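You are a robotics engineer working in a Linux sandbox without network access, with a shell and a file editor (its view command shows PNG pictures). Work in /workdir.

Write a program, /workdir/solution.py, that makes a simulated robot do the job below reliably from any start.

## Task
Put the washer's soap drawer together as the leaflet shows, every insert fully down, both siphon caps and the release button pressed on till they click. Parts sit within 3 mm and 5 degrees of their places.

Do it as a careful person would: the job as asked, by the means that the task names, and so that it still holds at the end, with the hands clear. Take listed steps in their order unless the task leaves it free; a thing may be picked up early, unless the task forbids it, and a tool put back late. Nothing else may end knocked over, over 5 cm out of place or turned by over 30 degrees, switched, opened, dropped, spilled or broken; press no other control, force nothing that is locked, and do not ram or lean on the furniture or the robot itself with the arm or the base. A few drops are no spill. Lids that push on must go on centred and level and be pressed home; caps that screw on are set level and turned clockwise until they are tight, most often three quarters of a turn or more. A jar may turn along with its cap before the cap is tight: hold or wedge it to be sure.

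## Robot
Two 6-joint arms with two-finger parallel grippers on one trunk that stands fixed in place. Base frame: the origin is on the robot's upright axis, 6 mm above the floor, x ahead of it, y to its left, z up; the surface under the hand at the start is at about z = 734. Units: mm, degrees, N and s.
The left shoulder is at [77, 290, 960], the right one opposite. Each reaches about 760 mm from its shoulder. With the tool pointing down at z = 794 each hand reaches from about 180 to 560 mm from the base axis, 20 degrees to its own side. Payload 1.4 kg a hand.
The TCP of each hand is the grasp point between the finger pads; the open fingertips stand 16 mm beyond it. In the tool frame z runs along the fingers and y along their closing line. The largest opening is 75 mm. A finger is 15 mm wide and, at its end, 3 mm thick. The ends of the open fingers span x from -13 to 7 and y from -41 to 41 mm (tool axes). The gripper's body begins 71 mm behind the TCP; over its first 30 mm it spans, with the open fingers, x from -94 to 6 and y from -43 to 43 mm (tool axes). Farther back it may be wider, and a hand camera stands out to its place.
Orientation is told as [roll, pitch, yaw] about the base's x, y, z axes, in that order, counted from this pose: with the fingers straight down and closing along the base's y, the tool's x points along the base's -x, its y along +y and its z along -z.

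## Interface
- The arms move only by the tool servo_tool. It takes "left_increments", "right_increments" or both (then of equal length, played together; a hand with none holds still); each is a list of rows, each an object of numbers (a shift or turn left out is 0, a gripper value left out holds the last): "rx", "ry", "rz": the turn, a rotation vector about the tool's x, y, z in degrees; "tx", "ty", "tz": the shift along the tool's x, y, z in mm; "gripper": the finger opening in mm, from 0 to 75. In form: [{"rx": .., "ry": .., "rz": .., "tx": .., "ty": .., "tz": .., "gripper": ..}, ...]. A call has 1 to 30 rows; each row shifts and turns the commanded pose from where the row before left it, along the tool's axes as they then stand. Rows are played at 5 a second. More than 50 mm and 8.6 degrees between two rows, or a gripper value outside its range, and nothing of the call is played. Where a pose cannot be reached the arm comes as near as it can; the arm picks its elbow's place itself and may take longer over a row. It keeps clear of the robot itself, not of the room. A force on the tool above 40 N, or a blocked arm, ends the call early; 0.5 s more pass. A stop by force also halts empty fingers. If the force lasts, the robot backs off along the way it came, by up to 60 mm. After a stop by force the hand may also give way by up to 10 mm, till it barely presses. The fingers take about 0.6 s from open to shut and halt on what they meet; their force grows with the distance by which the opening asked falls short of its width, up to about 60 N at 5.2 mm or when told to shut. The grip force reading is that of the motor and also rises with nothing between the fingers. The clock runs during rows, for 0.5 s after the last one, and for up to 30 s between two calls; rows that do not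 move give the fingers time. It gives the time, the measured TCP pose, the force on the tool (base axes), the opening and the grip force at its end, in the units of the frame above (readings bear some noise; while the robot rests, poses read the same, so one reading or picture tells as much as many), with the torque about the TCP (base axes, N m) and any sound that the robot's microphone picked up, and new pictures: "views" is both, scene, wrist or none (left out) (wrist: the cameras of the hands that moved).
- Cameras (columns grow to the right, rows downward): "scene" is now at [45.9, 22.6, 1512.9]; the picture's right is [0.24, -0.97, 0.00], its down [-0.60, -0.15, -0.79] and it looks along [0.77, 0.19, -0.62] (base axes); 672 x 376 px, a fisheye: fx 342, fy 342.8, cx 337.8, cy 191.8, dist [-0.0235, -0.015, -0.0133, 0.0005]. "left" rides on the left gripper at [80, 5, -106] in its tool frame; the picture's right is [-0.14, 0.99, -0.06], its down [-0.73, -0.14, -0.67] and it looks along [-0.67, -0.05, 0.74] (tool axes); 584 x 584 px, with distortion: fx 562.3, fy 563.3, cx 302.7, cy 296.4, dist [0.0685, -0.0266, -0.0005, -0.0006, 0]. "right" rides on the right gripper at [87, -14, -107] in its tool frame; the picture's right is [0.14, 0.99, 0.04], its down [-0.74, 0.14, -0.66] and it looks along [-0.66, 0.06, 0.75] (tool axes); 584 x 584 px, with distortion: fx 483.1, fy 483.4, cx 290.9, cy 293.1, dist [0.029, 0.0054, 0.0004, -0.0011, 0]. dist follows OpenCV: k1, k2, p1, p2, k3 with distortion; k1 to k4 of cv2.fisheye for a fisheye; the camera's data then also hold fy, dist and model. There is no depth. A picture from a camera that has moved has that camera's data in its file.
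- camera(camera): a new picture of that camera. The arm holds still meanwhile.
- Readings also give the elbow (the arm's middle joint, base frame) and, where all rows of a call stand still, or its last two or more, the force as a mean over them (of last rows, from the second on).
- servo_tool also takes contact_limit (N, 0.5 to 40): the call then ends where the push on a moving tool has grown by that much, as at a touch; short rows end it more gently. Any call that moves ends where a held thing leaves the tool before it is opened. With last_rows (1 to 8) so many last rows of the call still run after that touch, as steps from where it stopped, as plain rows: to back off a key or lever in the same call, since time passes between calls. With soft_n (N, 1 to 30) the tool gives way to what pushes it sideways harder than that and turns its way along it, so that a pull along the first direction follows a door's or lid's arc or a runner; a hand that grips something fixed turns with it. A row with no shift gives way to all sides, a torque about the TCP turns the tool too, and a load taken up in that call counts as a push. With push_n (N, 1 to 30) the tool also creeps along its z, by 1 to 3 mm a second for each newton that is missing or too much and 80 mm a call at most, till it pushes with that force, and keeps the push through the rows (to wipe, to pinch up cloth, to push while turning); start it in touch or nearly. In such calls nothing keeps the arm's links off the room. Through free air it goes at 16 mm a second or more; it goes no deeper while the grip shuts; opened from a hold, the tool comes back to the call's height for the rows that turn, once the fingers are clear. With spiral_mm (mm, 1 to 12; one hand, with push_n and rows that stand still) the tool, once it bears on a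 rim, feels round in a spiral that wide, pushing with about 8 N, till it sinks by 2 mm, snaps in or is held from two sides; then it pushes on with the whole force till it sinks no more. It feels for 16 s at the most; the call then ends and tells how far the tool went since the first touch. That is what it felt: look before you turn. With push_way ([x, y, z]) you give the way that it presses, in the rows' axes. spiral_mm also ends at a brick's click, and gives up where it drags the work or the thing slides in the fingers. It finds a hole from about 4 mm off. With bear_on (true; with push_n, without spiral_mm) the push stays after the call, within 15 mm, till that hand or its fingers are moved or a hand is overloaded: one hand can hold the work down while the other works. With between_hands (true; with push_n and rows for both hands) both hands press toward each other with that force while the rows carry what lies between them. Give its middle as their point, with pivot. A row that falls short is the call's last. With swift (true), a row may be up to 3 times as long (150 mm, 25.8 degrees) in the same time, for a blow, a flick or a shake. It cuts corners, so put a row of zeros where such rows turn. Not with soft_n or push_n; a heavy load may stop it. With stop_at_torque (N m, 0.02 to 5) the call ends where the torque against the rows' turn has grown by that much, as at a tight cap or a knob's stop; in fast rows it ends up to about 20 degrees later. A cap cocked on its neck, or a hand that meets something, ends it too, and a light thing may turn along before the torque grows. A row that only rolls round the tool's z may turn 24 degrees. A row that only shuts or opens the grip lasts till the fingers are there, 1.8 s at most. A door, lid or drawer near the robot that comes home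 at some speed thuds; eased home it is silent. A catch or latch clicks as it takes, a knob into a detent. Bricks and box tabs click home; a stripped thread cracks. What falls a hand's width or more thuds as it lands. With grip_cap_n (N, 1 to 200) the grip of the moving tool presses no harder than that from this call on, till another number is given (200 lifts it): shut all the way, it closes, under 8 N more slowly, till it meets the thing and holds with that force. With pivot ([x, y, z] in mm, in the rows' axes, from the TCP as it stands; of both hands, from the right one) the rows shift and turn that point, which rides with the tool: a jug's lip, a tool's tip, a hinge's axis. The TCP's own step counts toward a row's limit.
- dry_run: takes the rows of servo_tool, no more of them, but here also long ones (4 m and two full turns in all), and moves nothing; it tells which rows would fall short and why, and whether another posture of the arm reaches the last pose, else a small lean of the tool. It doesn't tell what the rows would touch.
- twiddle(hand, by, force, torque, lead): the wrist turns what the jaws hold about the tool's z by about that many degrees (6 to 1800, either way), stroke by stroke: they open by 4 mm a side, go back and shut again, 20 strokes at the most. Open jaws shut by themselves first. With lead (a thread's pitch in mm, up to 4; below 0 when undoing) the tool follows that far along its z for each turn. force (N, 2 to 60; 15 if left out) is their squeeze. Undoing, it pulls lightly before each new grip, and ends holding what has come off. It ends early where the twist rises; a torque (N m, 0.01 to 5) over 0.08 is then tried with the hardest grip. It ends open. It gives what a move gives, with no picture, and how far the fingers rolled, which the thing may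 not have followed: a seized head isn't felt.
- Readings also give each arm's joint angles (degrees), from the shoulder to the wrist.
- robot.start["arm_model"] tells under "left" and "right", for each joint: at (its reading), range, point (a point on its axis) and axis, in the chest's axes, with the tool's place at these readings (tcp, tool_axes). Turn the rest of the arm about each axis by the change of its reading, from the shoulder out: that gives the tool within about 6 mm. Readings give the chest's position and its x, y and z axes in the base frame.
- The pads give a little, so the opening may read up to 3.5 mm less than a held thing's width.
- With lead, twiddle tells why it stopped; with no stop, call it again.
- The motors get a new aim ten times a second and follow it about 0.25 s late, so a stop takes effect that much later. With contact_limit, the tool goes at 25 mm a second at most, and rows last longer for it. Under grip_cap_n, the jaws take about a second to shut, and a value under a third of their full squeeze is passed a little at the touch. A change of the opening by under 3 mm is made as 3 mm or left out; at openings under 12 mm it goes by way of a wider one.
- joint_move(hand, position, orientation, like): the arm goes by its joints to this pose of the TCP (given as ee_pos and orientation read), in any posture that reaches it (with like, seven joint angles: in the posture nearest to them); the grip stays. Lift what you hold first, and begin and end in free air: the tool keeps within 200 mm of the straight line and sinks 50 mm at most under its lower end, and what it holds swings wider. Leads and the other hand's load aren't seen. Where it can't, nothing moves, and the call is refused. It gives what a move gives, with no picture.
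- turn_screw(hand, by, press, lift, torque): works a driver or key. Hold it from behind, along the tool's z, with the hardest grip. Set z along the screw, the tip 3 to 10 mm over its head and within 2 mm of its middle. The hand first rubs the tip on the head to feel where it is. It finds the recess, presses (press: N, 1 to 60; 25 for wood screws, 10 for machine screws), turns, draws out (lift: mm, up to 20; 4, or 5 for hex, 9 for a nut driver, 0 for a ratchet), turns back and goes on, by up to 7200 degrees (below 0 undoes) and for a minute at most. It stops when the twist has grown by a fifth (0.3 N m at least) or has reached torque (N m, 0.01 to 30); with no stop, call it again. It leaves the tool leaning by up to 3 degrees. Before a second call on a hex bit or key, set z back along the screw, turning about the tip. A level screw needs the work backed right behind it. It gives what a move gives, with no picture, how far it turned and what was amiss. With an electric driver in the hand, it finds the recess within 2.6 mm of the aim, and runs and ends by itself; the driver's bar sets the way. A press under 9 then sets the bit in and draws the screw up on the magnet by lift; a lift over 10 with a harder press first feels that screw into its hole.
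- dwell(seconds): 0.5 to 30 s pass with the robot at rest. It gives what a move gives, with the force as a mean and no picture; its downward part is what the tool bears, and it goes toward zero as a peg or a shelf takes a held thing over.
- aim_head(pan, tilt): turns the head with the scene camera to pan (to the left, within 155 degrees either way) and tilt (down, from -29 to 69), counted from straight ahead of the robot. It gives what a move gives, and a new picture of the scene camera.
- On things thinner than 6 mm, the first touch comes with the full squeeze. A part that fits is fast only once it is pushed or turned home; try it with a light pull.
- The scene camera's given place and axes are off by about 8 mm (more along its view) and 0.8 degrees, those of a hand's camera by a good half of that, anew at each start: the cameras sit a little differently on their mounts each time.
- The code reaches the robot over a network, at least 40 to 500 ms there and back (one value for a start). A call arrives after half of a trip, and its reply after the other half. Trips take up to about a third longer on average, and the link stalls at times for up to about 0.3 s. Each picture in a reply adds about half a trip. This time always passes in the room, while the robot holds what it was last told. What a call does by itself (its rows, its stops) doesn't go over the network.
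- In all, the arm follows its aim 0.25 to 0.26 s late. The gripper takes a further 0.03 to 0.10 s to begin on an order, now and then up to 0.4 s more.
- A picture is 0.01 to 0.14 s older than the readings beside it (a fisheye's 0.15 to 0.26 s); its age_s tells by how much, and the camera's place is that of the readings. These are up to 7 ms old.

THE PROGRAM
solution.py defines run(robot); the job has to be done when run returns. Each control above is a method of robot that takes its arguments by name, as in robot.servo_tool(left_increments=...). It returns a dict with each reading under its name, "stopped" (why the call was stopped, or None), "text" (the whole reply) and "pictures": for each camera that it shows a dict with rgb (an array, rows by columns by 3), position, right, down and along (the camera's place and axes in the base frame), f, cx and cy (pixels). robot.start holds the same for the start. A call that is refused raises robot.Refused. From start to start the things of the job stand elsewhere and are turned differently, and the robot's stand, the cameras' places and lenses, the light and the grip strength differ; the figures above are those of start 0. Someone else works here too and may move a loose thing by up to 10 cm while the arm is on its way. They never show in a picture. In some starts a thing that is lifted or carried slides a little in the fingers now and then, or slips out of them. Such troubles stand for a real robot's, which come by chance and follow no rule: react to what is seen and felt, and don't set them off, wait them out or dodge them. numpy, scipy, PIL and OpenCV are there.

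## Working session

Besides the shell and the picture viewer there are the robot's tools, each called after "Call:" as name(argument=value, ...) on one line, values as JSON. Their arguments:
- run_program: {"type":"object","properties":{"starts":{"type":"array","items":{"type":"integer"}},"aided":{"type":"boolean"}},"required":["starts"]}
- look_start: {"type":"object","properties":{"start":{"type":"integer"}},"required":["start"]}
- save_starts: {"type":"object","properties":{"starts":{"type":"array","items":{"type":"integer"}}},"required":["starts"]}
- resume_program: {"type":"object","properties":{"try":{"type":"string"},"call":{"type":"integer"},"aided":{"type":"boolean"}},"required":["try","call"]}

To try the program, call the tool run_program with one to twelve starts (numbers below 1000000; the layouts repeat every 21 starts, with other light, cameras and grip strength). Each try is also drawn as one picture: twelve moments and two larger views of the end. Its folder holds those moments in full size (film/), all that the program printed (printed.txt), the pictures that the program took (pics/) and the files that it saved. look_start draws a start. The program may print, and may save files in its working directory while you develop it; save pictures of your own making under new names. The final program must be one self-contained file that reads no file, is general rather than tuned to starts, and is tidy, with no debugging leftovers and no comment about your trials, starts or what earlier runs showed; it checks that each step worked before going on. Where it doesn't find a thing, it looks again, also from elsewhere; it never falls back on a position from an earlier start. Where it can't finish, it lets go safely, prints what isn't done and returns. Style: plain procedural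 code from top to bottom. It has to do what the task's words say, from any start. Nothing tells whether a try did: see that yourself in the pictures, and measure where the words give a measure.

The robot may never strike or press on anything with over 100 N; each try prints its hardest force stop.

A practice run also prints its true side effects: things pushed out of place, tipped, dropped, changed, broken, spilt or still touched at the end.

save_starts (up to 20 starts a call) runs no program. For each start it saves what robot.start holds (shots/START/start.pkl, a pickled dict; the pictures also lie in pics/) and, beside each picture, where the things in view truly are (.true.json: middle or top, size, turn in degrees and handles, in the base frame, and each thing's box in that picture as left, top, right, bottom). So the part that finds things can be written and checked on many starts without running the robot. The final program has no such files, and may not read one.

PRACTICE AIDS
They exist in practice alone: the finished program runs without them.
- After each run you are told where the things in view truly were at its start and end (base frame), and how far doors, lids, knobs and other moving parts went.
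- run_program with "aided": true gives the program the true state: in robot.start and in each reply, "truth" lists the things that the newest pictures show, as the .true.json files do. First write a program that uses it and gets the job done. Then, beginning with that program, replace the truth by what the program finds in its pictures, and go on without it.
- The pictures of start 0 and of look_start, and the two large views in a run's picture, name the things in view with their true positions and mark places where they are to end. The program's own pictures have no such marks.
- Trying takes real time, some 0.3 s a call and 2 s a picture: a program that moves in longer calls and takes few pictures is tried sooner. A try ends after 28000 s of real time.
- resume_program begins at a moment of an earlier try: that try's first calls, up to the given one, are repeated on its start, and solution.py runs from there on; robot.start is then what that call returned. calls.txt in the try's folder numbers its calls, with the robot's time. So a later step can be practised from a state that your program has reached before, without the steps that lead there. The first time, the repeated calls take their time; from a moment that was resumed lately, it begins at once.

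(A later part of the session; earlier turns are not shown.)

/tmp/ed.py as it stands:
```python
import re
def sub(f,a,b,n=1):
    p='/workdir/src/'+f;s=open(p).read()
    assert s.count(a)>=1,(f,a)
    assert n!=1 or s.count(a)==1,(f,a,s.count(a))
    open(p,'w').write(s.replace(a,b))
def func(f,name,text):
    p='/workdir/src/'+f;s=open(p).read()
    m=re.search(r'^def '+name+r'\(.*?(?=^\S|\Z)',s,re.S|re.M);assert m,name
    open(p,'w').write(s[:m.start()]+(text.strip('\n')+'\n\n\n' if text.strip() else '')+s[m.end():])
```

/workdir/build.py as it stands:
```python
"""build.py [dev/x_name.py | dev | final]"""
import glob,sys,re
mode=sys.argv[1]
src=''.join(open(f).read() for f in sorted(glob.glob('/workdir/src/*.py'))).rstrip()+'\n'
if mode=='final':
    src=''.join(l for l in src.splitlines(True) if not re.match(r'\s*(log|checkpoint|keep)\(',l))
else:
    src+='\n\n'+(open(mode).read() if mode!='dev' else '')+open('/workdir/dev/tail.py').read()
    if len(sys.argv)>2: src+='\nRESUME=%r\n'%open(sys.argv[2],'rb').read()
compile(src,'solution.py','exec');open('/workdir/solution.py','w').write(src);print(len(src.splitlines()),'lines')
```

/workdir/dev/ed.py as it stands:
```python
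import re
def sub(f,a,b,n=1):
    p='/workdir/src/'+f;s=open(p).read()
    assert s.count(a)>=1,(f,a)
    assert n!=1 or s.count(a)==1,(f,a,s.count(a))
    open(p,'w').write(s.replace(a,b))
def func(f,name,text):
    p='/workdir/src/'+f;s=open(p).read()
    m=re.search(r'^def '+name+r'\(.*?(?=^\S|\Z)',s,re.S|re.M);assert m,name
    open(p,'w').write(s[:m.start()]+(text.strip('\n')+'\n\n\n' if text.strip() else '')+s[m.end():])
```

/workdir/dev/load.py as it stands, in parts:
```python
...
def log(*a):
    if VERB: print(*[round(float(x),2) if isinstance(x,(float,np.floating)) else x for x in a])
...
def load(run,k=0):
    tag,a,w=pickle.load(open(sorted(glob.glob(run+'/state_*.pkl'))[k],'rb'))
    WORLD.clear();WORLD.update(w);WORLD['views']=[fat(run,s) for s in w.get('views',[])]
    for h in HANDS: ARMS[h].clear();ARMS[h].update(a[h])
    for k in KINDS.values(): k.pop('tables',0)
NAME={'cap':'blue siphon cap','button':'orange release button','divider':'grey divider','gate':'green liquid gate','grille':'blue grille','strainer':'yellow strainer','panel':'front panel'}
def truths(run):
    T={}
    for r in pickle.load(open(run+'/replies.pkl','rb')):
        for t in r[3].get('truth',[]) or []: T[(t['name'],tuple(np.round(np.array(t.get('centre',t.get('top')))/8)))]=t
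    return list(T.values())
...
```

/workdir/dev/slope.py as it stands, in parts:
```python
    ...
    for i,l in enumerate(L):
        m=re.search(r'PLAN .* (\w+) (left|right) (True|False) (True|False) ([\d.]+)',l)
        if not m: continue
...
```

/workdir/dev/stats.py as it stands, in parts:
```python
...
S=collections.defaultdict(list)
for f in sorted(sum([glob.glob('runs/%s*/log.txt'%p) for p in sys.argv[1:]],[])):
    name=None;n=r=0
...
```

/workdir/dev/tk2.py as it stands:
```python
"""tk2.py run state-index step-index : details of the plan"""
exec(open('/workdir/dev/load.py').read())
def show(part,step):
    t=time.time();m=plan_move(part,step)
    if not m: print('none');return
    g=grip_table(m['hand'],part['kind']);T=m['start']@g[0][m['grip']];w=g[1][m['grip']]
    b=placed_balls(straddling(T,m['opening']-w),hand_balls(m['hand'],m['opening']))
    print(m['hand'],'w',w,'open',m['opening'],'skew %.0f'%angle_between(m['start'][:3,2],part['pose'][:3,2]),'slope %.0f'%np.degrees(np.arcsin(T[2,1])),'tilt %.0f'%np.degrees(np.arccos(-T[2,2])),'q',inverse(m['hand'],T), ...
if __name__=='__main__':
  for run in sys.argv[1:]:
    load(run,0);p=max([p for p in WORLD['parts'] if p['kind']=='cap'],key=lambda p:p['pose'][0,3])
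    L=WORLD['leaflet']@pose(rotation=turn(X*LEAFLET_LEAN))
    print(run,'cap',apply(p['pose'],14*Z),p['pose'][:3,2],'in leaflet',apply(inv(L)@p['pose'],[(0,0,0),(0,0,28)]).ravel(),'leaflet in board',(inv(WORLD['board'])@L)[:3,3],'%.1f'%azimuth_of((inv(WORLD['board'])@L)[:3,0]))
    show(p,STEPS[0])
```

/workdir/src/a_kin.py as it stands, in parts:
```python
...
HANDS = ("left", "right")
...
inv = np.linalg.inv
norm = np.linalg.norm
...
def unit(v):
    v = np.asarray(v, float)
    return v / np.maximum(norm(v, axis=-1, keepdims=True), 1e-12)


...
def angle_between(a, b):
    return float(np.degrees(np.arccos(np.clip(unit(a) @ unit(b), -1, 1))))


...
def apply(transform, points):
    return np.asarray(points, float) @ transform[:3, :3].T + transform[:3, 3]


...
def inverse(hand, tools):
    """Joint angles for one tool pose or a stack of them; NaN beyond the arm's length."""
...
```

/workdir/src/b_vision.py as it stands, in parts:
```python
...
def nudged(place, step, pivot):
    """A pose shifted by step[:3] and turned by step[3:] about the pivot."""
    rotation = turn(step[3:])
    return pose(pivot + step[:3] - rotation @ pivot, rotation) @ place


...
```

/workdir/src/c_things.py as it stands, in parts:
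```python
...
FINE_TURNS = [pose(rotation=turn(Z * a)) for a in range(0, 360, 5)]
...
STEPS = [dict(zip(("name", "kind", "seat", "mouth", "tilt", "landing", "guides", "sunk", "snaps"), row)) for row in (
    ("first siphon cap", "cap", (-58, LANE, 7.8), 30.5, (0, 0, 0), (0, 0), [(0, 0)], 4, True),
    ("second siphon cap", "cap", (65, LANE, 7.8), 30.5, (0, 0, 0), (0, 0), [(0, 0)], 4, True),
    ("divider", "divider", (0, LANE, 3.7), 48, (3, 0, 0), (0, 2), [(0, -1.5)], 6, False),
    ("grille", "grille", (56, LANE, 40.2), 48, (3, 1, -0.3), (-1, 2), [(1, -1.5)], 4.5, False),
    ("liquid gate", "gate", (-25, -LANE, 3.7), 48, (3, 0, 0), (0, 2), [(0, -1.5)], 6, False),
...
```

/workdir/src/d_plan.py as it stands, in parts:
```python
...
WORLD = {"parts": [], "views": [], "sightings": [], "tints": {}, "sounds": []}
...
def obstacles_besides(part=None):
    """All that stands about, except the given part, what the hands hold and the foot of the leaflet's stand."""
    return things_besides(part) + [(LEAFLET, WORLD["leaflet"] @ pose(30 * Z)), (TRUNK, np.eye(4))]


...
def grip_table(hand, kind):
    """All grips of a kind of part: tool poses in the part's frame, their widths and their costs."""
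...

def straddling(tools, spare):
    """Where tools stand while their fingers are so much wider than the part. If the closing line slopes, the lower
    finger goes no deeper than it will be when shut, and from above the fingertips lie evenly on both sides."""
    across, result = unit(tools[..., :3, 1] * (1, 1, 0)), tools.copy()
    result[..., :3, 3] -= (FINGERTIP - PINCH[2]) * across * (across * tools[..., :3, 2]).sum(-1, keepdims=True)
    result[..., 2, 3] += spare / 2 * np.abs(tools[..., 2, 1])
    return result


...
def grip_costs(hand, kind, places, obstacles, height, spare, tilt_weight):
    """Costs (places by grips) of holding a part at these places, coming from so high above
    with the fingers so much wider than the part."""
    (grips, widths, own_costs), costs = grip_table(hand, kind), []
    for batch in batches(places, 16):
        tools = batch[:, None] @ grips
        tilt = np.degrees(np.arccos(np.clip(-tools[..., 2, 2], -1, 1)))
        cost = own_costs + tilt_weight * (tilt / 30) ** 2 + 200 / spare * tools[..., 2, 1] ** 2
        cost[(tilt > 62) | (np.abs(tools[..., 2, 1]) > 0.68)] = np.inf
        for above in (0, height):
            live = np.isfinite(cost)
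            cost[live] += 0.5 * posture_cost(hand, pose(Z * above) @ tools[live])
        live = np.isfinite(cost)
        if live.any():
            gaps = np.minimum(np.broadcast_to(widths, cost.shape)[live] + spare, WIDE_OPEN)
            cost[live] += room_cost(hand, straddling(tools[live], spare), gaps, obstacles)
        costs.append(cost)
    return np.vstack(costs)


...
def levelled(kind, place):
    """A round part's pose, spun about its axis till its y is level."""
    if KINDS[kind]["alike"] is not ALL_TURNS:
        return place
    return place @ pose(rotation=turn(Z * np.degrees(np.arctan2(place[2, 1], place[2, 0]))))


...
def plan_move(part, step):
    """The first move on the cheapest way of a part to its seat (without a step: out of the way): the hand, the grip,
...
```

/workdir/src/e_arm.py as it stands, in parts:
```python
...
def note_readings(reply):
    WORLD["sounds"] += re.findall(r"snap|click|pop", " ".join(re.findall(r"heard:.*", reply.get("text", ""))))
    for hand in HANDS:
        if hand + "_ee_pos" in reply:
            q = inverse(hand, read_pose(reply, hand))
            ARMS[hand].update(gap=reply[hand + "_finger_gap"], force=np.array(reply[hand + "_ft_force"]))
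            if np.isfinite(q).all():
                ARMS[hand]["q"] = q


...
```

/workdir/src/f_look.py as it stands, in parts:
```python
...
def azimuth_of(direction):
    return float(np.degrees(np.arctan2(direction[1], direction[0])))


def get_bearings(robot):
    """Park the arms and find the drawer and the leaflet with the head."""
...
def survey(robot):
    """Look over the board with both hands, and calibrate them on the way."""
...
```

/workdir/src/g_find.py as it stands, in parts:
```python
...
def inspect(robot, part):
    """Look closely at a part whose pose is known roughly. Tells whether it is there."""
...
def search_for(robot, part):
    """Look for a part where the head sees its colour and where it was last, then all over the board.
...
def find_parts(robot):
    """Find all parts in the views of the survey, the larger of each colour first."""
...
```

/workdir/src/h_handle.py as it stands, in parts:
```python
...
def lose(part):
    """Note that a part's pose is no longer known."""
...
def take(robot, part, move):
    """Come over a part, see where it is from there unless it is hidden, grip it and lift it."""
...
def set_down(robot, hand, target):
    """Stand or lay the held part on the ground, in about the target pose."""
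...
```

```bash
cd /workdir && cat > dev/tk3.py <<'EOF'
exec(open('/workdir/dev/load.py').read())
for run in sys.argv[1:]:
    load(run,0);p=max([p for p in WORLD['parts'] if p['kind']=='cap'],key=lambda p:min(norm(p['pose'][:2,3]-(60,300*s)) for s in(1,-1)))
    print(run,'cap',apply(p['pose'],14*Z),'%.0f'%azimuth_of(p['pose'][:3,2]),'board',apply(inv(WORLD['board'])@p['pose'],14*Z))
    place=levelled('cap',p['pose']);pivot=apply(place,14*Z);rows=[]
    for sk in (0,-14,14,-28,28,-42,42):
        S=nudged(place,np.r_[0,0,0,0,0,sk],pivot)@FINE_TURNS
        for h in HANDS:
            g,w,_=grip_table(h,'cap');c=grip_costs(h,'cap',S,obstacles_besides(p),30,26,.3)
            for i,j in np.argwhere(np.isfinite(c)):
                T=S[i]@g[j];rows.append((abs(np.degrees(np.arcsin(T[2,1]))),c[i,j]-200/26*T[2,1]**2,sk,h,w[j],T))
    for lo,hi in((0,7),(7,17),(17,27),(27,50)):
        for mx in (14,28,42):
            r=[x for x in rows if lo<=x[0]<hi and mx-14<max(abs(x[2]),1)<=mx]
            if r: x=min(r,key=lambda x:x[1]);print('  slope %2.0f cost %.1f skew %d %s w %d'%x[:5],'tilt %.0f'%np.degrees(np.arccos(-x[5][2,2])),inverse(x[3],x[5]).round())
EOF
python dev/tk3.py runs/034_start{2036,4015,4016,4019}
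```

```text
runs/034_start2036 cap [695.5  98.2 754.3] 122 board [-176.   210.7   -3.8]
  slope 25 cost 7.0 skew -28 left w 16 tilt 54 [-10.  82.  34.  26. -43. -73.]
  slope 35 cost 3.0 skew -28 left w 16 tilt 35 [-17.  74.  47.  26.  12. 108.]
  slope 40 cost 3.2 skew -42 left w 16 tilt 41 [-17.  71.  55.  15.  15.  96.]
runs/034_start4015 cap [671.5 199.9 765.2] 84 board [-264.1  150.5    8.4]
  slope  5 cost 4.4 skew 28 left w 16 tilt 50 [ -0.  76.  38.  38. -44. -59.]
  slope  5 cost 1.5 skew 42 left w 16 tilt 45 [ -3.  67.  56.  23. -31. -43.]
  slope 15 cost 1.9 skew 28 left w 16 tilt 42 [ -4.  67.  54.  27. -30. -61.]
  slope 10 cost 1.3 skew 42 left w 16 tilt 41 [ -5.  66.  57.  23. -24. -45.]
  slope 25 cost 1.3 skew 14 left w 16 tilt 25 [ -7.  67.  54.  35.   6. 103.]
  slope 20 cost 1.8 skew 28 left w 16 tilt 36 [ -8.  66.  55.  27. -17. -61.]
  slope 20 cost 1.6 skew 42 left w 16 tilt 36 [-10.  65.  58.  22.  -8. -48.]
  slope 30 cost 1.4 skew 0 left w 16 tilt 30 [-4. 65. 60. 25. -1. 88.]
  slope 30 cost 2.0 skew 28 left w 16 tilt 33 [-14.  66.  57.  24.   4. -60.]
  slope 30 cost 2.2 skew 42 left w 16 tilt 36 [-14.  66.  57.  22.   8. -48.]
runs/034_start4016 cap [ 676.9 -307.2  765.1] -93 board [254.6 156.4   7.8]
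  slope  0 cost 2.6 skew 14 right w 28 tilt 40 [-2. 64. 61. 16.  9. 11.]
  slope  0 cost 2.7 skew 28 right w 28 tilt 45 [-5. 63. 64. 12. 21. 22.]
  slope  5 cost 1.6 skew -42 right w 16 tilt 45 [-7. 67. 56. 23. 31. 45.]
  slope 15 cost 2.2 skew -28 right w 16 tilt 42 [-6. 67. 55. 27. 30. 62.]
  slope 10 cost 1.6 skew -42 right w 16 tilt 41 [-5. 65. 57. 23. 24. 46.]
  slope 25 cost 1.5 skew -14 right w 16 tilt 25 [  -4.   66.   55.   34.   -6. -102.]
  slope 20 cost 2.1 skew -28 right w 16 tilt 35 [-2. 65. 56. 27. 17. 62.]
  slope 20 cost 2.0 skew -42 right w 16 tilt 35 [-0. 64. 60. 22.  9. 48.]
  slope 30 cost 1.8 skew 0 right w 16 tilt 30 [ -6.  64.  61.  25.   1. -87.]
  slope 30 cost 2.5 skew -28 right w 16 tilt 33 [ 4. 65. 59. 23. -3. 61.]
  slope 30 cost 2.7 skew -42 right w 16 tilt 35 [ 4. 65. 59. 21. -8. 49.]
runs/034_start4019 cap [ 713.6 -201.9  747.1] -69 board [-13.1 209.5  -4.3]
  slope 25 cost 5.2 skew 14 right w 16 tilt 46 [ 13.  76.  43.  23. -29. -68.]
  slope 25 cost 3.6 skew -42 right w 16 tilt 50 [ 3. 74. 51. 14. 31. 64.]
  slope 40 cost 2.9 skew -14 right w 16 tilt 40 [  4.  72.  56.  12.   2. -88.]
  slope 35 cost 2.8 skew -28 right w 16 tilt 35 [   6.   73.   51.   22.   -8. -102.]
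  slope 30 cost 3.6 skew -42 right w 16 tilt 45 [ 7. 71. 54. 12. 18. 64.]
```

```bash
cd /workdir && cat > dev/miss.py <<'EOF'
"""miss.py run:call ... : cap truth and log during a take"""
exec(open('/workdir/dev/load.py').read())
for a in sys.argv[1:]:
    run,c=a.split(':');run='runs/'+run.replace('_','_start');c=int(c);R=pickle.load(open(run+'/replies.pkl','rb'));L=open(run+'/log.txt').read().split('\n')
    l=[l for l in L if l.startswith('%d/'%c) and 'PLAN' in l][0];print(a,l[l.index('PLAN'):]);h=re.search('left|right',l)[0]
    P=np.array(re.findall(r'\[([-\d. ]+)\]',l)[0].split(),float);last=None
    for i in range(c+2,c+30):
        T=[t for t in R[i-1][3].get('truth') or [] if t['name']==NAME[l.split(' '+h)[0].split()[-1]]];s=''
        if T:
            t=min(T,key=lambda t:norm(t['centre']-P));now=(*t['centre'],t['yaw'],t['tilt'])
            if now!=last: s=str(np.array(now));last=now
        ls=[re.sub(r'\s+',' ',x.split(' ',1)[1]) for x in L if x.startswith('%d/'%i) and re.search('descend|sloping|gripped|take|regis',x)]
        if s or ls: print('  ',i,'gap',R[i-1][3].get(h+'_finger_gap'),s,*ls)
        if any('gripped' in x for x in ls): break
EOF
python dev/miss.py 034_2036:31 032_2036:31 034_4015:31 034_4015:59 034_4016:35 034_4016:143 034_4016:175 028_272:31 031_2020:31 | cut -c1-190
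```

```text
034_2036:31 PLAN first siphon cap cap left False False 42.0 [-42, 35] [697.3  85.7 754.2] [340.  139.  746.1]
   33 gap None [ 691.   96.  755. -148.   89.]  registered 0.62 116 [-1.1 -0.4 0.1 -0. -0. 0.2] take cap 0.55 98 [ 0.4 -0.1 0.3 0.1 0. -0.5]
   36 gap 41.9   descend [ 1.2 -1.8 5.7] 3.73
   46 gap 24.8 [ 698.   99.  755. -150.   89.]  sloping 24.8 [-1.4 -0. 7.5 0.7 0.3 0. ] [-3.5 1.3 4.3]
   48 gap 18.9   sloping 18.9 [ 0.2 -1. 8.9 0.6 -0.2 -0.1] [ 0.9 -0.8 2.3]
   49 gap 0.0 [738. 104. 755.   9.  89.] gripped 0.0 [ 5. -0.9 12.3 0.4 -1.5 -0.2]
032_2036:31 PLAN first siphon cap cap left False False 42.0 [-38, 35] [697.9  85.1 754.1] [340.  138.1 746.1]
   33 gap None [ 691.   96.  755. -148.   89.]  registered 0.45 82 [-0.1 0.1 -0.4 -0.1 0.2 -0.4] take cap 0.56 98 [-1. -0.4 0.4 0. 0. 0.1]
   36 gap 42.1   descend [ 0.6 -2.2 6.2] 3.66
   46 gap 24.8 [ 692.   97.  755. -151.   89.]  sloping 24.8 [-2.3 -1.3 8.2 0.5 0.1 0.1] [-1.8 0.7 3.8]
   48 gap 18.9 [ 693.   97.  755. -154.   89.]  sloping 18.9 [-2.6 -1.1 6.6 0.4 0.3 0.1] [-6.1 0.9 3.6]
   49 gap 13.8 [ 697.   97.  755. -173.   89.] gripped 13.8 [-0.6 -1.6 8.1 0.3 -0.4 0.1]
034_4015:31 PLAN first siphon cap cap left False False 42.0 [-38, 35] [669.8 185.8 765.2] [381.6 302.9 745.1]
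   33 gap None [661. 224. 762. 101.  90.]  registered 0.54 121 [-1.1 -0.5 0.8 -0.1 0.1 -0.1] take cap 0.64 97 [-0.9 -0.7 1.6 0.1 -0. -0.8]
   35 gap 42.0 [657. 224. 762. 177.  89.]
   36 gap 42.0 [658. 224. 762. 180.  89.]
   38 gap 42.0   descend [ 2.2 -1.5 5.5] 2.08
   43 gap 31.9 [658. 224. 762. 179.  89.]
   47 gap 31.9 [659. 224. 762. 178.  89.]
   48 gap 24.6 [731. 193. 750. -24.  90.]  sloping 24.6 [ 1.1 -2.4 7.9 -0.7 -1.1 -0.5] [-6.3 -0.6 2. ]
   49 gap 24.6 [734. 191. 750. 153.  89.]
   50 gap 18.5   sloping 18.5 [ 1.2 -2.7 6.5 -0.9 -1. -0.5] [-5.9 -1.4 2.6]
   51 gap 0.0  gripped 0.0 [ 1. -2.8 5.7 -0.8 -1. -0.6]
034_4015:59 PLAN first siphon cap cap left False False 42.0 [4, 5] [736.1 152.1 754.2] [347.  152.1 752.8]
   61 gap None [734. 191. 750. 153.  89.]  registered 0.38 11 [ 0.9 -0.1 -0.1 -0. -0. 0. ] take cap 0.54 90 [-2.9 -4.5 0.5 -0. 0. -1.8]
   64 gap 42.0   descend [ 2.1 -1.8 6.9] 2.34
   73 gap 24.9   sloping 24.9 [-4.1 3.4 9.6 1.5 0.2 0.1] [-8.6 0.9 3.4]
   75 gap 18.8 [734. 191. 750. 152.  89.]  sloping 18.8 [-4.5 3. 7.8 1.4 0.4 0.1] [-8.8 1.8 3.6]
   76 gap 13.7 [735. 190. 750. 150.  88.] gripped 13.7 [-4.5 3.1 7.7 1.4 0.4 0.2]
034_4016:35 PLAN first siphon cap cap left False False 42.0 [-10, -10] [568.6 100.1 764.5] [347.  152.1 753.3]
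   37 gap None [611.  45. 766. -64.  89.]  registered 0.68 404 [-0.7 0.1 -1. -0.3 0.2 0.1]
   38 gap 42.0 [611.  44. 766. -63.  89.]
   39 gap 42.0   descend [-4.4 -0.4 2.1] 1.68
   46 gap 0.0  gripped 0.0 [-5.7 0.8 1.4 1.8 0.5 0.1]
034_4016:143 PLAN second siphon cap cap right False False 42.0 [-35, 35] [ 674.6 -291.2  764.4] [ 340.  -136.7  745.6]
   145 gap None [ 667. -306.  766.  175.   89.]  registered 0.8 107 [-0.2 -2.4 1. 0. -0. 0.2] take cap 0.72 97 [-2.3 0.9 1.8 -0. 0. -1.9]
   150 gap 42.0   descend [3.3 3.6 7. ] 3.72
   162 gap 24.5 [ 712. -305.  754.  168.   89.]  sloping 24.5 [ 1.1 4. 8.4 -0.2 -1.6 0.5] [-3.4 0.3 4.7]
   166 gap 18.5   sloping 18.5 [ 1.9 4.2 6.6 -0. -2.1 0.7] [-2.9 0.6 4. ]
   167 gap 0.0  gripped 0.0 [ 0.1 4.7 0.5 0.1 -1.5 0.6]
034_4016:175 PLAN second siphon cap cap right False False 34.0 [-38, 35] [ 718.3 -292.2  755.5] [ 340.  -138.1  745.5]
   177 gap None [ 712. -305.  754.  168.   89.]  registered 0.79 78 [ 0.6 -0.4 -0.1 -0.1 -0. -0. ] take cap 0.65 97 [ 3. -1.2 -0.9 -0. 0. 0.7]
   180 gap 33.8   descend [0.8 0.1 5.6] 3.0
   188 gap 25.0   sloping 25.0 [-2.6 3. 8. -0.9 -1.1 0.5] [ 1.3 -0.6 2.3]
   191 gap 19.0 [ 716. -306.  754.  167.   90.]  sloping 19.0 [-3. 3.1 6.6 -0.6 -1.1 0.7] [-1.8 -0.4 1.6]
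   192 gap 13.7 [ 715. -306.  754.  167.   90.] gripped 13.7 [-2.6 3.3 6.7 -0.6 -1.3 0.7]
028_272:31 PLAN first siphon cap cap left False False 42.0 [-19, -25] [702.3  84.7 749. ] [ 347.  -152.1  748.8]
   33 gap None [ 691.   96.  751. -148.   89.]  registered 0.49 6 [ 0. 0. 0. 0. 0. -0.] take cap 0.62 98 [ 1.1 -2.4 0.6 0. 0. 1.4]
   37 gap 41.8   descend [1.3 0.7 5.8] 4.04
   46 gap 24.8   sloping 24.8 [-1.9 -2.9 7.9 -0.2 0.8 -0.3] [-8.4 3.7 4. ]
   48 gap 18.8 [ 695.   99.  751. -146.   90.]  sloping 18.8 [-2.4 -3. 6.4 -0.2 1. -0.2] [-9.4 3.4 3.7]
   49 gap 0.0 [709. 108. 751.  35.  90.] gripped 0.0 [-2.5 -1. 1.1 0.5 1.2 -0. ]
031_2020:31 PLAN first siphon cap cap left False False 42.0 [-38, 35] [668.9 187.5 765.6] [381.6 302.9 745.4]
   33 gap None [661. 224. 762. 101.  90.]  registered 0.66 235 [ 0.1 0.5 2.5 0.1 -0.2 0.1] take cap 0.68 97 [-0.3 -0.6 0.3 0.1 -0. -0.4]
   35 gap 42.2 [657. 224. 762. 178.  89.]
   36 gap 41.8 [658. 224. 762. 180.  89.]
   37 gap 41.8   descend [1.8 0.1 4.6] 3.4
   45 gap 31.5 [658. 224. 762. 179.  89.]
   47 gap 24.7 [672. 223. 762.  -4.  88.]  sloping 24.7 [-0.2 -1.9 7.2 -1.1 -1. -0.5] [-5.7 -0.3 2.2]
   48 gap 24.7 [672. 223. 762.  -4.  89.]
   49 gap 24.7 [691. 214. 750. 161.  89.]
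   50 gap 18.6 [692. 213. 750. 159.  89.]  sloping 18.6 [ 0.3 -2.8 5.4 -1.5 -1.3 -0.7] [-4.9 0.2 4.3]
   51 gap 0.0  gripped 0.0 [-0.4 -3.3 3.6 -1.5 -1.2 -0.6]
```

```bash
cd /workdir && python - <<'EOF'
exec(open('dev/ed.py').read())
func('d_plan.py','straddling','''def straddling(tools, spare):
    """Where tools stand while their fingers are so much wider than the part. If the closing line slopes, the lower
    finger goes no deeper than it will be when shut, and stands back so that it rolls nothing away under the upper."""
    across, result = unit(tools[..., :3, 1] * (1, 1, 0)), tools.copy()
    result[..., :3, 3] += spare / 2 * np.abs(tools[..., 2:3, 1]) * Z - 11 * tools[..., 2:3, 1] * across
    return result
''')
sub('d_plan.py',"+ 200 / spare * tools[..., 2, 1] ** 2","+ 200 / spare * tools[..., 2, 1] ** 2 + 60 * tools[..., 2, 1] ** 4")
EOF
cat > dev/x_f.py <<'EOF'
def run(robot):
    get_bearings(robot);survey(robot);find_parts(robot)
    part=max([p for p in WORLD['parts'] if p['kind']=='cap'],key=lambda p:min(norm(p['pose'][:2,3]-(60,300*s)) for s in(1,-1)));res=[]
    for i in range(6):
        try:
            if part['pose'] is None: search_for(robot,part)
            if not inspect(robot,part): raise lose(part)
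            m=plan_move(part,STEPS[0])
            if not m: res.append('noplan');break
            g=grip_table(m['hand'],'cap');T=m['start']@g[0][m['grip']]
            res.append('w%d o%d sk%.0f sl%.0f el%.0f'%(g[1][m['grip']],m['opening'],angle_between(m['start'][:3,2],part['pose'][:3,2]),np.degrees(np.arcsin(abs(T[2,1]))),np.degrees(np.arcsin(T[2,0]))))
            log("PLAN","first siphon cap","cap",m["hand"],m["final"],False,m["opening"],m["start"][:3,3],res[-1])
            take(robot,part,m);res[-1]+=' OK'
            set_down(robot,m['hand'],m['start'])
        except Trouble as e: log('TROUBLE',e);res.append(str(e)[:22])
    print(res)
EOF
python dev/tk2.py runs/034_start{2036,4015,4016,4019} | grep -v "^runs"; python build.py dev/x_f.py; python -c "
for l in (4,5,8,20): print([6006+l+21*k for k in range(3)])"
```

```text
  plan cost 27.13
left w 16.0 open 42.0 skew 28 slope 25 tilt 54 q [ -9.6  81.5  34.3  26.5 -42.6 -72.6] leaflet 20.9 pt [ 0.  0. 19.] False 4s
  plan cost 16.29
left w 16.0 open 42.0 skew 0 slope -25 tilt 25 q [-4.5 70.1 47.1 37.8 -0.8 88.4] leaflet 40.0 pt [ 0.  0. 19.] False 4s
  plan cost 15.94
right w 28.0 open 46.0 skew 0 slope -0 tilt 40 q [-0.3 63.4 62.  14.6 -1.7 -1.8] leaflet 29.4 pt [ 0.  0. 14.] False 3s
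  plan cost 22.67
right w 16.0 open 42.0 skew 0 slope 30 tilt 38 q [  9.5  78.9  35.8  31.5 -19.2 -79.9] leaflet 1.6 pt [ 0.  0. 19.] False 4s
2268 lines
[6010, 6031, 6052]
[6011, 6032, 6053]
[6014, 6035, 6056]
[6026, 6047, 6068]
```

Call:
run_program(starts=[6010,6031,6011,6032,6014,6035,6026,6047,6068,6089], aided=true)

```text
start 6010: the program ran to its end; ended at 437 s after 181 calls; force stops 0; side effects: none; picture: runs/035_start6010/film.png
truly, at the start (base frame, mm): grey divider middle [482.0, 218.0, 780.0], turned 96.0 degrees; green liquid gate middle [572.0, 171.0, 780.0], turned 78.0 degrees; yellow strainer middle [409.0, -362.0, 780.0], turned 179.0 degrees; blue grille middle [500.0, -276.0, 761.0], turned 2.0 degrees; front panel middle [494.0, 264.0, 782.0], turned 101.0 degrees; blue siphon cap middle [661.0, 224.0, 757.0], turned 101.0 degrees; blue siphon cap middle [646.0, -205.0, 751.0], turned 8.0 degrees; orange release button middle [359.0, -307.0, 747.0], turned 92.0 degrees; soap drawer middle [484.0, -35.0, 773.0], turned -96.0 degrees; drawer work board middle [525.0, -28.0, 750.0], turned -96.0 degrees
truly, at the end (base frame, mm): grey divider middle [482.0, 217.0, 780.0], turned 96.0 degrees; green liquid gate middle [572.0, 171.0, 780.0], turned 78.0 degrees; yellow strainer middle [409.0, -362.0, 780.0], turned 179.0 degrees; blue grille middle [500.0, -276.0, 761.0], turned 2.0 degrees; front panel middle [494.0, 264.0, 782.0], turned 101.0 degrees; blue siphon cap middle [605.0, 254.0, 757.0], turned 37.0 degrees; blue siphon cap middle [646.0, -205.0, 751.0], turned 8.0 degrees; orange release button middle [359.0, -307.0, 747.0], turned 92.0 degrees; drawer work board middle [525.0, -28.0, 750.0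], turned -96.0 degrees; soap drawer middle [484.0, -35.0, 773.0], turned -96.0 degrees; soap drawer leaflet middle [776.0, -135.0, 870.0], turned -98.0 degrees
['w16 o42 sk0 sl25 el-5 OK', 'w16 o42 sk0 sl25 el-5', 'the cap is not where i', 'w16 o42 sk0 sl15 el-14 OK', 'w16 o42 sk0 sl15 el-14 OK', 'w16 o42 sk0 sl10 el-20 OK', 'w16 o42 sk0 sl10 el-20 OK']
calls 181 pics 33 sim 437 real 664 wait 357 mem 243

start 6031: the program ran to its end; ended at 338 s after 135 calls; force stops 1, the hardest at 40 N; side effects: none; picture: runs/035_start6031/film.png
truly, at the start (base frame, mm): grey divider middle [482.0, 218.0, 783.0], turned 96.0 degrees; green liquid gate middle [572.0, 171.0, 783.0], turned 78.0 degrees; yellow strainer middle [409.0, -362.0, 783.0], turned 179.0 degrees; blue grille middle [500.0, -276.0, 763.0], turned 2.0 degrees; front panel middle [494.0, 264.0, 785.0], turned 101.0 degrees; blue siphon cap middle [661.0, 224.0, 760.0], turned 101.0 degrees; blue siphon cap middle [646.0, -205.0, 754.0], turned 8.0 degrees; orange release button middle [359.0, -307.0, 749.0], turned 92.0 degrees; soap drawer middle [484.0, -35.0, 776.0], turned -96.0 degrees; drawer work board middle [525.0, -28.0, 753.0], turned -96.0 degrees
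truly, at the end (base frame, mm): grey divider middle [482.0, 217.0, 783.0], turned 96.0 degrees; green liquid gate middle [572.0, 171.0, 783.0], turned 78.0 degrees; yellow strainer middle [409.0, -362.0, 783.0], turned 179.0 degrees; blue grille middle [500.0, -276.0, 763.0], turned 2.0 degrees; front panel middle [494.0, 264.0, 785.0], turned 101.0 degrees; blue siphon cap middle [750.0, 189.0, 747.0], turned -2.0 degrees; orange release button middle [359.0, -307.0, 749.0], turned 92.0 degrees; drawer work board middle [525.0, -28.0, 753.0], turned -96.0 degrees; soap drawer middle [484.0, -35.0, 776.0], turned -96.0 degrees; soap drawer leaflet middle [776.0, -135.0, 872.0], turned -98.0 degrees
['w16 o42 sk0 sl25 el-5 OK', 'w16 o42 sk0 sl25 el-5 OK', 'w16 o42 sk0 sl25 el-9', 'the left arm was stopp', 'w16 o28 sk28 sl25 el-31', 'the cap is not where i', 'noplan']
calls 135 pics 31 sim 337 real 566 wait 246 mem 241

start 6011: the program ran to its end; ended at 394 s after 177 calls; force stops 0; side effects: none; picture: runs/035_start6011/film.png
truly, at the start (base frame, mm): grey divider middle [460.0, 130.0, 777.0], turned 84.0 degrees; green liquid gate middle [557.0, 160.0, 777.0], turned 95.0 degrees; yellow strainer middle [411.0, -398.0, 771.0], turned 18.0 degrees; blue grille middle [649.0, -397.0, 758.0], turned -136.0 degrees; front panel middle [555.0, 223.0, 779.0], turned -126.0 degrees; blue siphon cap middle [561.0, 116.0, 754.0], turned 145.0 degrees; blue siphon cap middle [670.0, -306.0, 754.0], turned -100.0 degrees; orange release button middle [517.0, -276.0, 753.0], turned -5.0 degrees; soap drawer middle [496.0, -77.0, 770.0], turned -85.0 degrees; drawer work board middle [535.0, -62.0, 747.0], turned -85.0 degrees
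truly, at the end (base frame, mm): grey divider middle [460.0, 130.0, 777.0], turned 84.0 degrees; green liquid gate middle [557.0, 160.0, 777.0], turned 95.0 degrees; yellow strainer middle [411.0, -398.0, 771.0], turned 17.0 degrees; blue grille middle [649.0, -397.0, 758.0], turned -136.0 degrees; front panel middle [555.0, 223.0, 779.0], turned -126.0 degrees; blue siphon cap middle [558.0, 116.0, 754.0], turned -173.0 degrees; blue siphon cap middle [690.0, -292.0, 742.0], turned 4.0 degrees; soap drawer leaflet middle [801.0, -62.0, 867.0], turned -89.0 degrees; drawer work board middle [535.0, -62.0, 747.0], turned -85.0 degrees; soap drawer middle [496.0, -77.0, 770.0], turned -85.0 degrees
['w16 o42 sk0 sl25 el-5 OK', 'w28 o54 sk0 sl0 el-40 OK', 'w28 o54 sk0 sl0 el-40 OK', 'w28 o54 sk0 sl0 el-40 OK', 'w28 o54 sk0 sl0 el-40 OK', 'w28 o54 sk0 sl0 el-40 OK']
calls 177 pics 33 sim 394 real 622 wait 312 mem 243

start 6032: the program ran to its end; ended at 338 s after 163 calls; force stops 0; side effects: none; picture: runs/035_start6032/film.png
truly, at the start (base frame, mm): grey divider middle [460.0, 130.0, 784.0], turned 84.0 degrees; green liquid gate middle [557.0, 160.0, 784.0], turned 95.0 degrees; yellow strainer middle [411.0, -398.0, 777.0], turned 18.0 degrees; blue grille middle [649.0, -397.0, 764.0], turned -136.0 degrees; front panel middle [555.0, 223.0, 786.0], turned -126.0 degrees; blue siphon cap middle [561.0, 116.0, 761.0], turned 145.0 degrees; blue siphon cap middle [670.0, -306.0, 761.0], turned -100.0 degrees; orange release button middle [517.0, -276.0, 760.0], turned -5.0 degrees; soap drawer middle [496.0, -77.0, 777.0], turned -85.0 degrees; drawer work board middle [535.0, -62.0, 754.0], turned -85.0 degrees
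truly, at the end (base frame, mm): grey divider middle [460.0, 130.0, 784.0], turned 84.0 degrees; green liquid gate middle [557.0, 160.0, 784.0], turned 95.0 degrees; yellow strainer middle [411.0, -398.0, 777.0], turned 17.0 degrees; blue grille middle [649.0, -397.0, 764.0], turned -136.0 degrees; front panel middle [555.0, 223.0, 786.0], turned -126.0 degrees; blue siphon cap middle [558.0, 116.0, 761.0], turned -173.0 degrees; blue siphon cap middle [698.0, -290.0, 749.0], turned 25.0 degrees; soap drawer leaflet middle [801.0, -62.0, 874.0], turned -89.0 degrees; drawer work board middle [535.0, -62.0, 754.0], turned -85.0 degrees; soap drawer middle [496.0, -77.0, 777.0], turned -85.0 degrees
['w28 o46 sk0 sl0 el-40 OK', 'w28 o46 sk0 sl0 el-40 OK', 'w28 o46 sk0 sl0 el-40 OK', 'w28 o46 sk0 sl0 el-40 OK', 'w28 o54 sk0 sl0 el-40 OK', 'w28 o54 sk0 sl0 el-40 OK']
calls 163 pics 31 sim 338 real 607 wait 308 mem 243

start 6014: the program ran to its end; ended at 394 s after 187 calls; force stops 0; side effects: none; picture: runs/035_start6014/film.png
truly, at the start (base frame, mm): green liquid gate middle [620.0, 56.0, 785.0], turned 76.0 degrees; yellow strainer middle [416.0, -393.0, 785.0], turned 28.0 degrees; blue grille middle [603.0, -509.0, 765.0], turned -6.0 degrees; front panel middle [593.0, 154.0, 787.0], turned 61.0 degrees; blue siphon cap middle [528.0, -531.0, 762.0], turned -179.0 degrees; orange release button middle [415.0, -452.0, 761.0], turned 21.0 degrees
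truly, at the end (base frame, mm): grey divider middle [500.0, 60.0, 785.0], turned -84.0 degrees; green liquid gate middle [620.0, 56.0, 785.0], turned 76.0 degrees; yellow strainer middle [416.0, -393.0, 785.0], turned 28.0 degrees; blue grille middle [603.0, -509.0, 765.0], turned -6.0 degrees; front panel middle [593.0, 154.0, 787.0], turned 61.0 degrees; blue siphon cap middle [727.0, -108.0, 749.0], turned 46.0 degrees; orange release button middle [415.0, -452.0, 761.0], turned 21.0 degrees; soap drawer leaflet middle [829.0, -242.0, 874.0], turned -98.0 degrees; drawer work board middle [556.0, -183.0, 755.0], turned -96.0 degrees; soap drawer middle [515.0, -190.0, 778.0], turned -96.0 degrees
['w16 o42 sk0 sl30 el-21 OK', 'w16 o42 sk0 sl30 el-22 OK', 'w16 o42 sk0 sl30 el-21', 'the cap is not where i', 'w16 o42 sk0 sl25 el-36 OK', 'w16 o42 sk0 sl30 el-30 OK', 'w16 o42 sk0 sl30 el-34 OK']
calls 187 pics 33 sim 394 real 593 wait 268 mem 243

start 6035: the program ran to its end; ended at 502 s after 211 calls; force stops 0; side effects: none; picture: runs/035_start6035/film.png
truly, at the start (base frame, mm): green liquid gate middle [620.0, 56.0, 790.0], turned 75.0 degrees; yellow strainer middle [416.0, -393.0, 790.0], turned 28.0 degrees; blue grille middle [603.0, -509.0, 771.0], turned -6.0 degrees; front panel middle [594.0, 153.0, 792.0], turned 61.0 degrees; blue siphon cap middle [725.0, -189.0, 755.0], turned 24.0 degrees; blue siphon cap middle [527.0, -531.0, 767.0], turned -179.0 degrees; orange release button middle [415.0, -452.0, 766.0], turned 21.0 degrees; soap drawer middle [515.0, -190.0, 783.0], turned -96.0 degrees; drawer work board middle [556.0, -183.0, 760.0], turned -96.0 degrees
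truly, at the end (base frame, mm): grey divider middle [500.0, 60.0, 790.0], turned -84.0 degrees; green liquid gate middle [620.0, 56.0, 790.0], turned 75.0 degrees; front panel middle [594.0, 153.0, 792.0], turned 61.0 degrees; blue siphon cap middle [699.0, -182.0, 755.0], turned 28.0 degrees; soap drawer leaflet middle [829.0, -242.0, 880.0], turned -98.0 degrees; drawer work board middle [556.0, -183.0, 760.0], turned -96.0 degrees; soap drawer middle [515.0, -190.0, 783.0], turned -96.0 degrees
['w16 o42 sk0 sl30 el-21 OK', 'w16 o42 sk0 sl30 el-17 OK', 'w16 o42 sk0 sl30 el-17 OK', 'w16 o28 sk0 sl30 el-13 OK', 'w16 o28 sk0 sl30 el-9 OK', 'w28 o54 sk14 sl0 el-45 OK']
calls 211 pics 31 sim 501 real 666 wait 363 mem 242

start 6026: the program ran to its end; ended at 452 s after 202 calls; force stops 0; side effects: none; picture: runs/035_start6026/film.png
truly, at the start (base frame, mm): grey divider middle [468.0, 116.0, 776.0], turned 101.0 degrees; green liquid gate middle [560.0, 136.0, 776.0], turned 92.0 degrees; yellow strainer middle [382.0, -417.0, 770.0], turned 126.0 degrees; blue grille middle [549.0, -414.0, 757.0], turned 105.0 degrees; front panel middle [563.0, 199.0, 778.0], turned -81.0 degrees; blue siphon cap middle [691.0, 96.0, 741.0], turned -148.0 degrees; blue siphon cap middle [615.0, -258.0, 753.0], turned 131.0 degrees; orange release button middle [395.0, -220.0, 740.0], turned 180.0 degrees; soap drawer middle [488.0, -98.0, 769.0], turned -88.0 degrees; drawer work board middle [527.0, -85.0, 746.0], turned -88.0 degrees
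truly, at the end (base frame, mm): green liquid gate middle [560.0, 136.0, 776.0], turned 92.0 degrees; yellow strainer middle [382.0, -417.0, 770.0], turned 126.0 degrees; blue grille middle [549.0, -414.0, 757.0], turned 105.0 degrees; front panel middle [563.0, 199.0, 778.0], turned -81.0 degrees; blue siphon cap middle [709.0, 84.0, 741.0], turned -67.0 degrees; blue siphon cap middle [615.0, -258.0, 753.0], turned 131.0 degrees; orange release button middle [395.0, -220.0, 740.0], turned 180.0 degrees; drawer work board middle [527.0, -85.0, 746.0], turned -88.0 degrees; soap drawer leaflet middle [822.0, -126.0, 866.0], turned -86.0 degrees; soap drawer middle [488.0, -98.0, 769.0], turned -88.0 degrees
['w16 o42 sk28 sl30 el-38 OK', 'w16 o42 sk0 sl25 el-44 OK', 'w16 o42 sk0 sl25 el-44 OK', 'w16 o42 sk0 sl30 el-42 OK', 'w16 o42 sk0 sl30 el-42 OK', 'w16 o42 sk0 sl30 el-38', 'the left arm was stopp']
calls 202 pics 30 sim 452 real 597 wait 297 mem 243

start 6047: the program ran to its end; ended at 201 s after 77 calls; force stops 0; side effects: none; picture: runs/035_start6047/film.png
truly, at the start (base frame, mm): grey divider middle [468.0, 116.0, 784.0], turned 101.0 degrees; green liquid gate middle [560.0, 136.0, 784.0], turned 92.0 degrees; yellow strainer middle [382.0, -417.0, 777.0], turned 126.0 degrees; blue grille middle [549.0, -414.0, 764.0], turned 105.0 degrees; front panel middle [563.0, 199.0, 786.0], turned -81.0 degrees; blue siphon cap middle [691.0, 96.0, 748.0], turned -148.0 degrees; blue siphon cap middle [615.0, -258.0, 761.0], turned 131.0 degrees; orange release button middle [395.0, -220.0, 748.0], turned 180.0 degrees; soap drawer middle [488.0, -98.0, 777.0], turned -88.0 degrees; drawer work board middle [527.0, -85.0,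 754.0], turned -88.0 degrees
truly, at the end (base frame, mm): green liquid gate middle [560.0, 136.0, 784.0], turned 92.0 degrees; yellow strainer middle [382.0, -417.0, 777.0], turned 126.0 degrees; blue grille middle [549.0, -414.0, 764.0], turned 105.0 degrees; front panel middle [563.0, 199.0, 786.0], turned -81.0 degrees; blue siphon cap middle [813.0, 117.0, 749.0], turned -154.0 degrees; orange release button middle [395.0, -220.0, 748.0], turned 180.0 degrees; drawer work board middle [527.0, -85.0, 754.0], turned -88.0 degrees; soap drawer middle [488.0, -98.0, 777.0], turned -88.0 degrees; soap drawer leaflet middle [822.0, -126.0, 873.0], turned -86.0 degrees
['w16 o42 sk28 sl30 el-38', 'the fingers missed the', 'w16 o42 sk14 sl30 el-42', 'the left arm was stopp', 'noplan']
calls 77 pics 20 sim 200 real 409 wait 120 mem 242

start 6068: the program ran to its end; ended at 314 s after 114 calls; force stops 0; side effects: none; picture: runs/035_start6068/film.png
truly, at the start (base frame, mm): grey divider middle [468.0, 116.0, 791.0], turned 101.0 degrees; green liquid gate middle [560.0, 136.0, 791.0], turned 92.0 degrees; yellow strainer middle [382.0, -417.0, 785.0], turned 126.0 degrees; blue grille middle [549.0, -414.0, 772.0], turned 105.0 degrees; front panel middle [563.0, 199.0, 793.0], turned -81.0 degrees; blue siphon cap middle [691.0, 96.0, 756.0], turned -148.0 degrees; orange release button middle [395.0, -220.0, 755.0], turned 180.0 degrees; soap drawer middle [488.0, -98.0, 784.0], turned -88.0 degrees; drawer work board middle [527.0, -85.0, 761.0], turned -88.0 degrees
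truly, at the end (base frame, mm): grey divider middle [468.0, 116.0, 791.0], turned 101.0 degrees; green liquid gate middle [560.0, 136.0, 791.0], turned 92.0 degrees; yellow strainer middle [382.0, -417.0, 785.0], turned 126.0 degrees; blue grille middle [549.0, -414.0, 772.0], turned 105.0 degrees; front panel middle [563.0, 199.0, 793.0], turned -81.0 degrees; blue siphon cap middle [809.0, 121.0, 756.0], turned 53.0 degrees; blue siphon cap middle [615.0, -258.0, 768.0], turned 131.0 degrees; orange release button middle [395.0, -220.0, 755.0], turned 180.0 degrees; drawer work board middle [527.0, -85.0, 761.0], turned -88.0 degrees; soap drawer middle [488.0, -98.0, 784.0], turned -88.0 degrees; soap drawer leaflet middle [823.0, -130.0, 881.0], turned -85.0 degrees
['w16 o42 sk28 sl30 el-38 OK', 'w16 o42 sk0 sl30 el-42', 'the fingers missed the', 'the cap is not where i', 'w16 o42 sk14 sl35 el-39', 'the fingers missed the', 'noplan']
calls 114 pics 27 sim 313 real 495 wait 190 mem 244

start 6089: the program ran to its end; ended at 462 s after 254 calls; force stops 0; side effects: none; picture: runs/035_start6089/film.png
truly, at the start (base frame, mm): grey divider middle [468.0, 116.0, 782.0], turned 101.0 degrees; green liquid gate middle [560.0, 136.0, 782.0], turned 92.0 degrees; yellow strainer middle [382.0, -417.0, 775.0], turned 126.0 degrees; blue grille middle [549.0, -414.0, 762.0], turned 105.0 degrees; front panel middle [563.0, 199.0, 784.0], turned -81.0 degrees; blue siphon cap middle [691.0, 96.0, 746.0], turned -148.0 degrees; blue siphon cap middle [615.0, -258.0, 759.0], turned 131.0 degrees; orange release button middle [395.0, -220.0, 746.0], turned 180.0 degrees; soap drawer middle [488.0, -98.0, 775.0], turned -88.0 degrees; drawer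 work board middle [527.0, -85.0, 752.0], turned -88.0 degrees
truly, at the end (base frame, mm): grey divider middle [468.0, 116.0, 782.0], turned 101.0 degrees; green liquid gate middle [560.0, 136.0, 782.0], turned 92.0 degrees; yellow strainer middle [382.0, -417.0, 775.0], turned 126.0 degrees; blue grille middle [549.0, -414.0, 762.0], turned 105.0 degrees; front panel middle [563.0, 199.0, 784.0], turned -81.0 degrees; blue siphon cap middle [708.0, 73.0, 746.0], turned -2.0 degrees; blue siphon cap middle [615.0, -258.0, 759.0], turned 131.0 degrees; orange release button middle [395.0, -220.0, 746.0], turned 180.0 degrees; soap drawer leaflet middle [827.0, -127.0, 871.0], turned -87.0 degrees; drawer work board middle [527.0, -85.0, 752.0], turned -88.0 degrees; soap drawer middle [488.0, -98.0, 775.0], turned -88.0 degrees
['w16 o42 sk28 sl30 el-38 OK', 'w16 o42 sk0 sl30 el-42 OK', 'w16 o42 sk14 sl25 el-44 OK', 'w16 o42 sk0 sl35 el-39 OK', 'w16 o42 sk14 sl25 el-44 OK', 'w16 o42 sk0 sl30 el-42 OK']
calls 254 pics 31 sim 462 real 632 wait 325 mem 243
```

```bash
cd /workdir && A=$(for d in runs/035_*; do awk -v r=${d##*start} '/PLAN/{split($1,a,"/");c=a[1]} /TROUBLE/{if(c!="")print "035_" r ":" c; c=""}' $d/log.txt; done); python dev/miss.py $A | sed 's/registered[^t]*take/take/; s/first siphon cap cap//' | cut -c1-140; grep -h -E "!!" runs/035_*/log.txt | cut -c1-150; grep -h "gripped 1" runs/035_*/log.txt | sed 's/.*gripped//' | tr -d '[]' | awk '{printf "%s,%s,%s  ",$2,$3,$4}'
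```

```text
035_6010:63 PLAN  left False False 42.0 [671.6 186.5 758.7] w16 o42 sk0 sl25 el-5
   65 gap None [606. 265. 757.  43.  89.]  take cap 0.05 112 [-5.9 2.1 -0.2 0. -0. -0.9]
   70 gap None   registered 0.69 471 [-1.3 -1.6 -0.3 -0. -0.1 -0.2]
   72 gap None   registered 0.69 296 [ 0.6 0. -0.1 0. 0. -0.1]
   74 gap None   registered 0.7 272 [ 0. 0.1 -0.1 0. -0.2 0.1]
   76 gap None   take cap 0.7 99 [ 0.3 -0.3 0. 0. 0. 1.4]
   78 gap 41.8   descend [-2.7 0.1 3.3] 1.81
   86 gap 24.6   sloping 24.6 [-1.9 -3.1 4.7 0. -0. 0. ] [-5.8 1.7 4.1]
   88 gap 18.6   sloping 18.6 [-2. -3.7 3.8 0. 0.1 0. ] [-2.1 0.2 1.4]
   89 gap 13.9 [604. 264. 757.  43.  90.] gripped 13.9 [-2.1 -3.8 3.6 0. 0.1 0.1]
035_6014:91 PLAN  right False False 42.0 [ 702.1 -195.4  754. ] w16 o42 sk0 sl30 el-21
   93 gap None [ 716. -121.  749.   46.   89.]  take cap 0.01 122 [ 2.4 -0.6 0.4 -0. -0. 0.6]
   98 gap None   registered 0.52 341 [-2.3 -0.7 1.3 -0.3 0.5 -0.5]
   100 gap None   registered 0.66 268 [ 0.5 -0.9 1. 0.2 0.1 0.3]
   102 gap None   registered 0.6 234 [ 1.3 1.1 -2.6 0.2 1.1 0.2]
   104 gap None   take cap 0.61 122 [ 6. -0. 2. -0. -0. -0.4]
   105 gap 42.1   descend [-0.7 -2. 2. ] 1.85
   111 gap 25.2   sloping 25.2 [-5.3 -4.1 4.1 -1. 0.4 -0.1] [0.3 0. 1.8]
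   114 gap 19.0 [ 712. -124.  750. -137.   90.]  sloping 19.0 [-5.7 -3.9 2.4 -1. 0.5 -0.1] [-6.7 -1.7 3.9]
   115 gap 13.8 [ 714. -122.  750. -136.   90.] gripped 13.8 [-5.5 -3.8 2.5 -0.9 0.4 -0.1]
035_6026:186 PLAN  left False False 42.0 [698.3  76.9 740.5] w16 o42 sk0 sl30 el-38
   188 gap None [692.  88. 741. 180.  89.]  take cap 0.49 98 [ 0.9 -0.1 0.2 -0. -0. 1.5]
   190 gap 41.4   descend [1.8 0.1 6.6] 3.96
   199 gap 24.4   sloping 24.4 [-8.3 -1.2 7.7 0.2 1.2 0. ] [-3.9 1.3 3.8]
   201 gap 18.5   sloping 18.5 [-8.2 -1.2 7.6 0.2 1.2 0. ] [-4.5 0.4 2.6]
   202 gap 0.0 [709.  84. 741. -67.  89.]
202/30 !! stopped in row 3 (left hand): the held thing left the tool; the commanded pose is now the measured one []
112/21 !! stopped in row 1 (left hand): the force on the tool passed its limit at 40 N (the readings are from after the stop); the commanded pose is n
72/19 !! stopped in row 1 (left hand): the held thing left the tool; the commanded pose is now the measured one []
-6.5,0.4,5.7  -2.1,-3.8,3.6  0.3,-2.,2.5  0.,-3.1,4.2  -1.,-2.1,4.  -7.5,0.4,3.7  -5.1,-3.6,5.7  -4.3,-2.9,5.7  -5.5,-3.8,2.5  -3.8,-5.4,4.9  -0.1,-4.1,5.2  -3.6,-0.,7.5  -6.3,-0.2,5.  -5.4,0.7,5.7  -7.8,-0.4,5.2  -5.9,-0.2,7.2  -5.7,-0.3,6.8  -5.5,0.5,5.8  -6.5,0.6,7.9  -2.4,-2.4,8.3  -5.7,-2.1,8.3  -2.9,-1.6,5.8  -5.3,0.,5.7  -4.2,0.3,7.2  -4.7,1.5,6.4  -6.7,-0.3,5.8  -4.6,-3.1,5.9  -5.8,-3.1,7.8  -4.1,-3.3,5.6  -3.9,-6.6,5.9  Traceback (most recent call last):
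  File "/workdir/dev/miss.py", line 8, in <module>
    T=[t for t in R[i-1][3].get('truth') or [] if t['name']==NAME[l.split(' '+h)[0].split()[-1]]];s=''
                  ~^^^^^
IndexError: list index out of range
```

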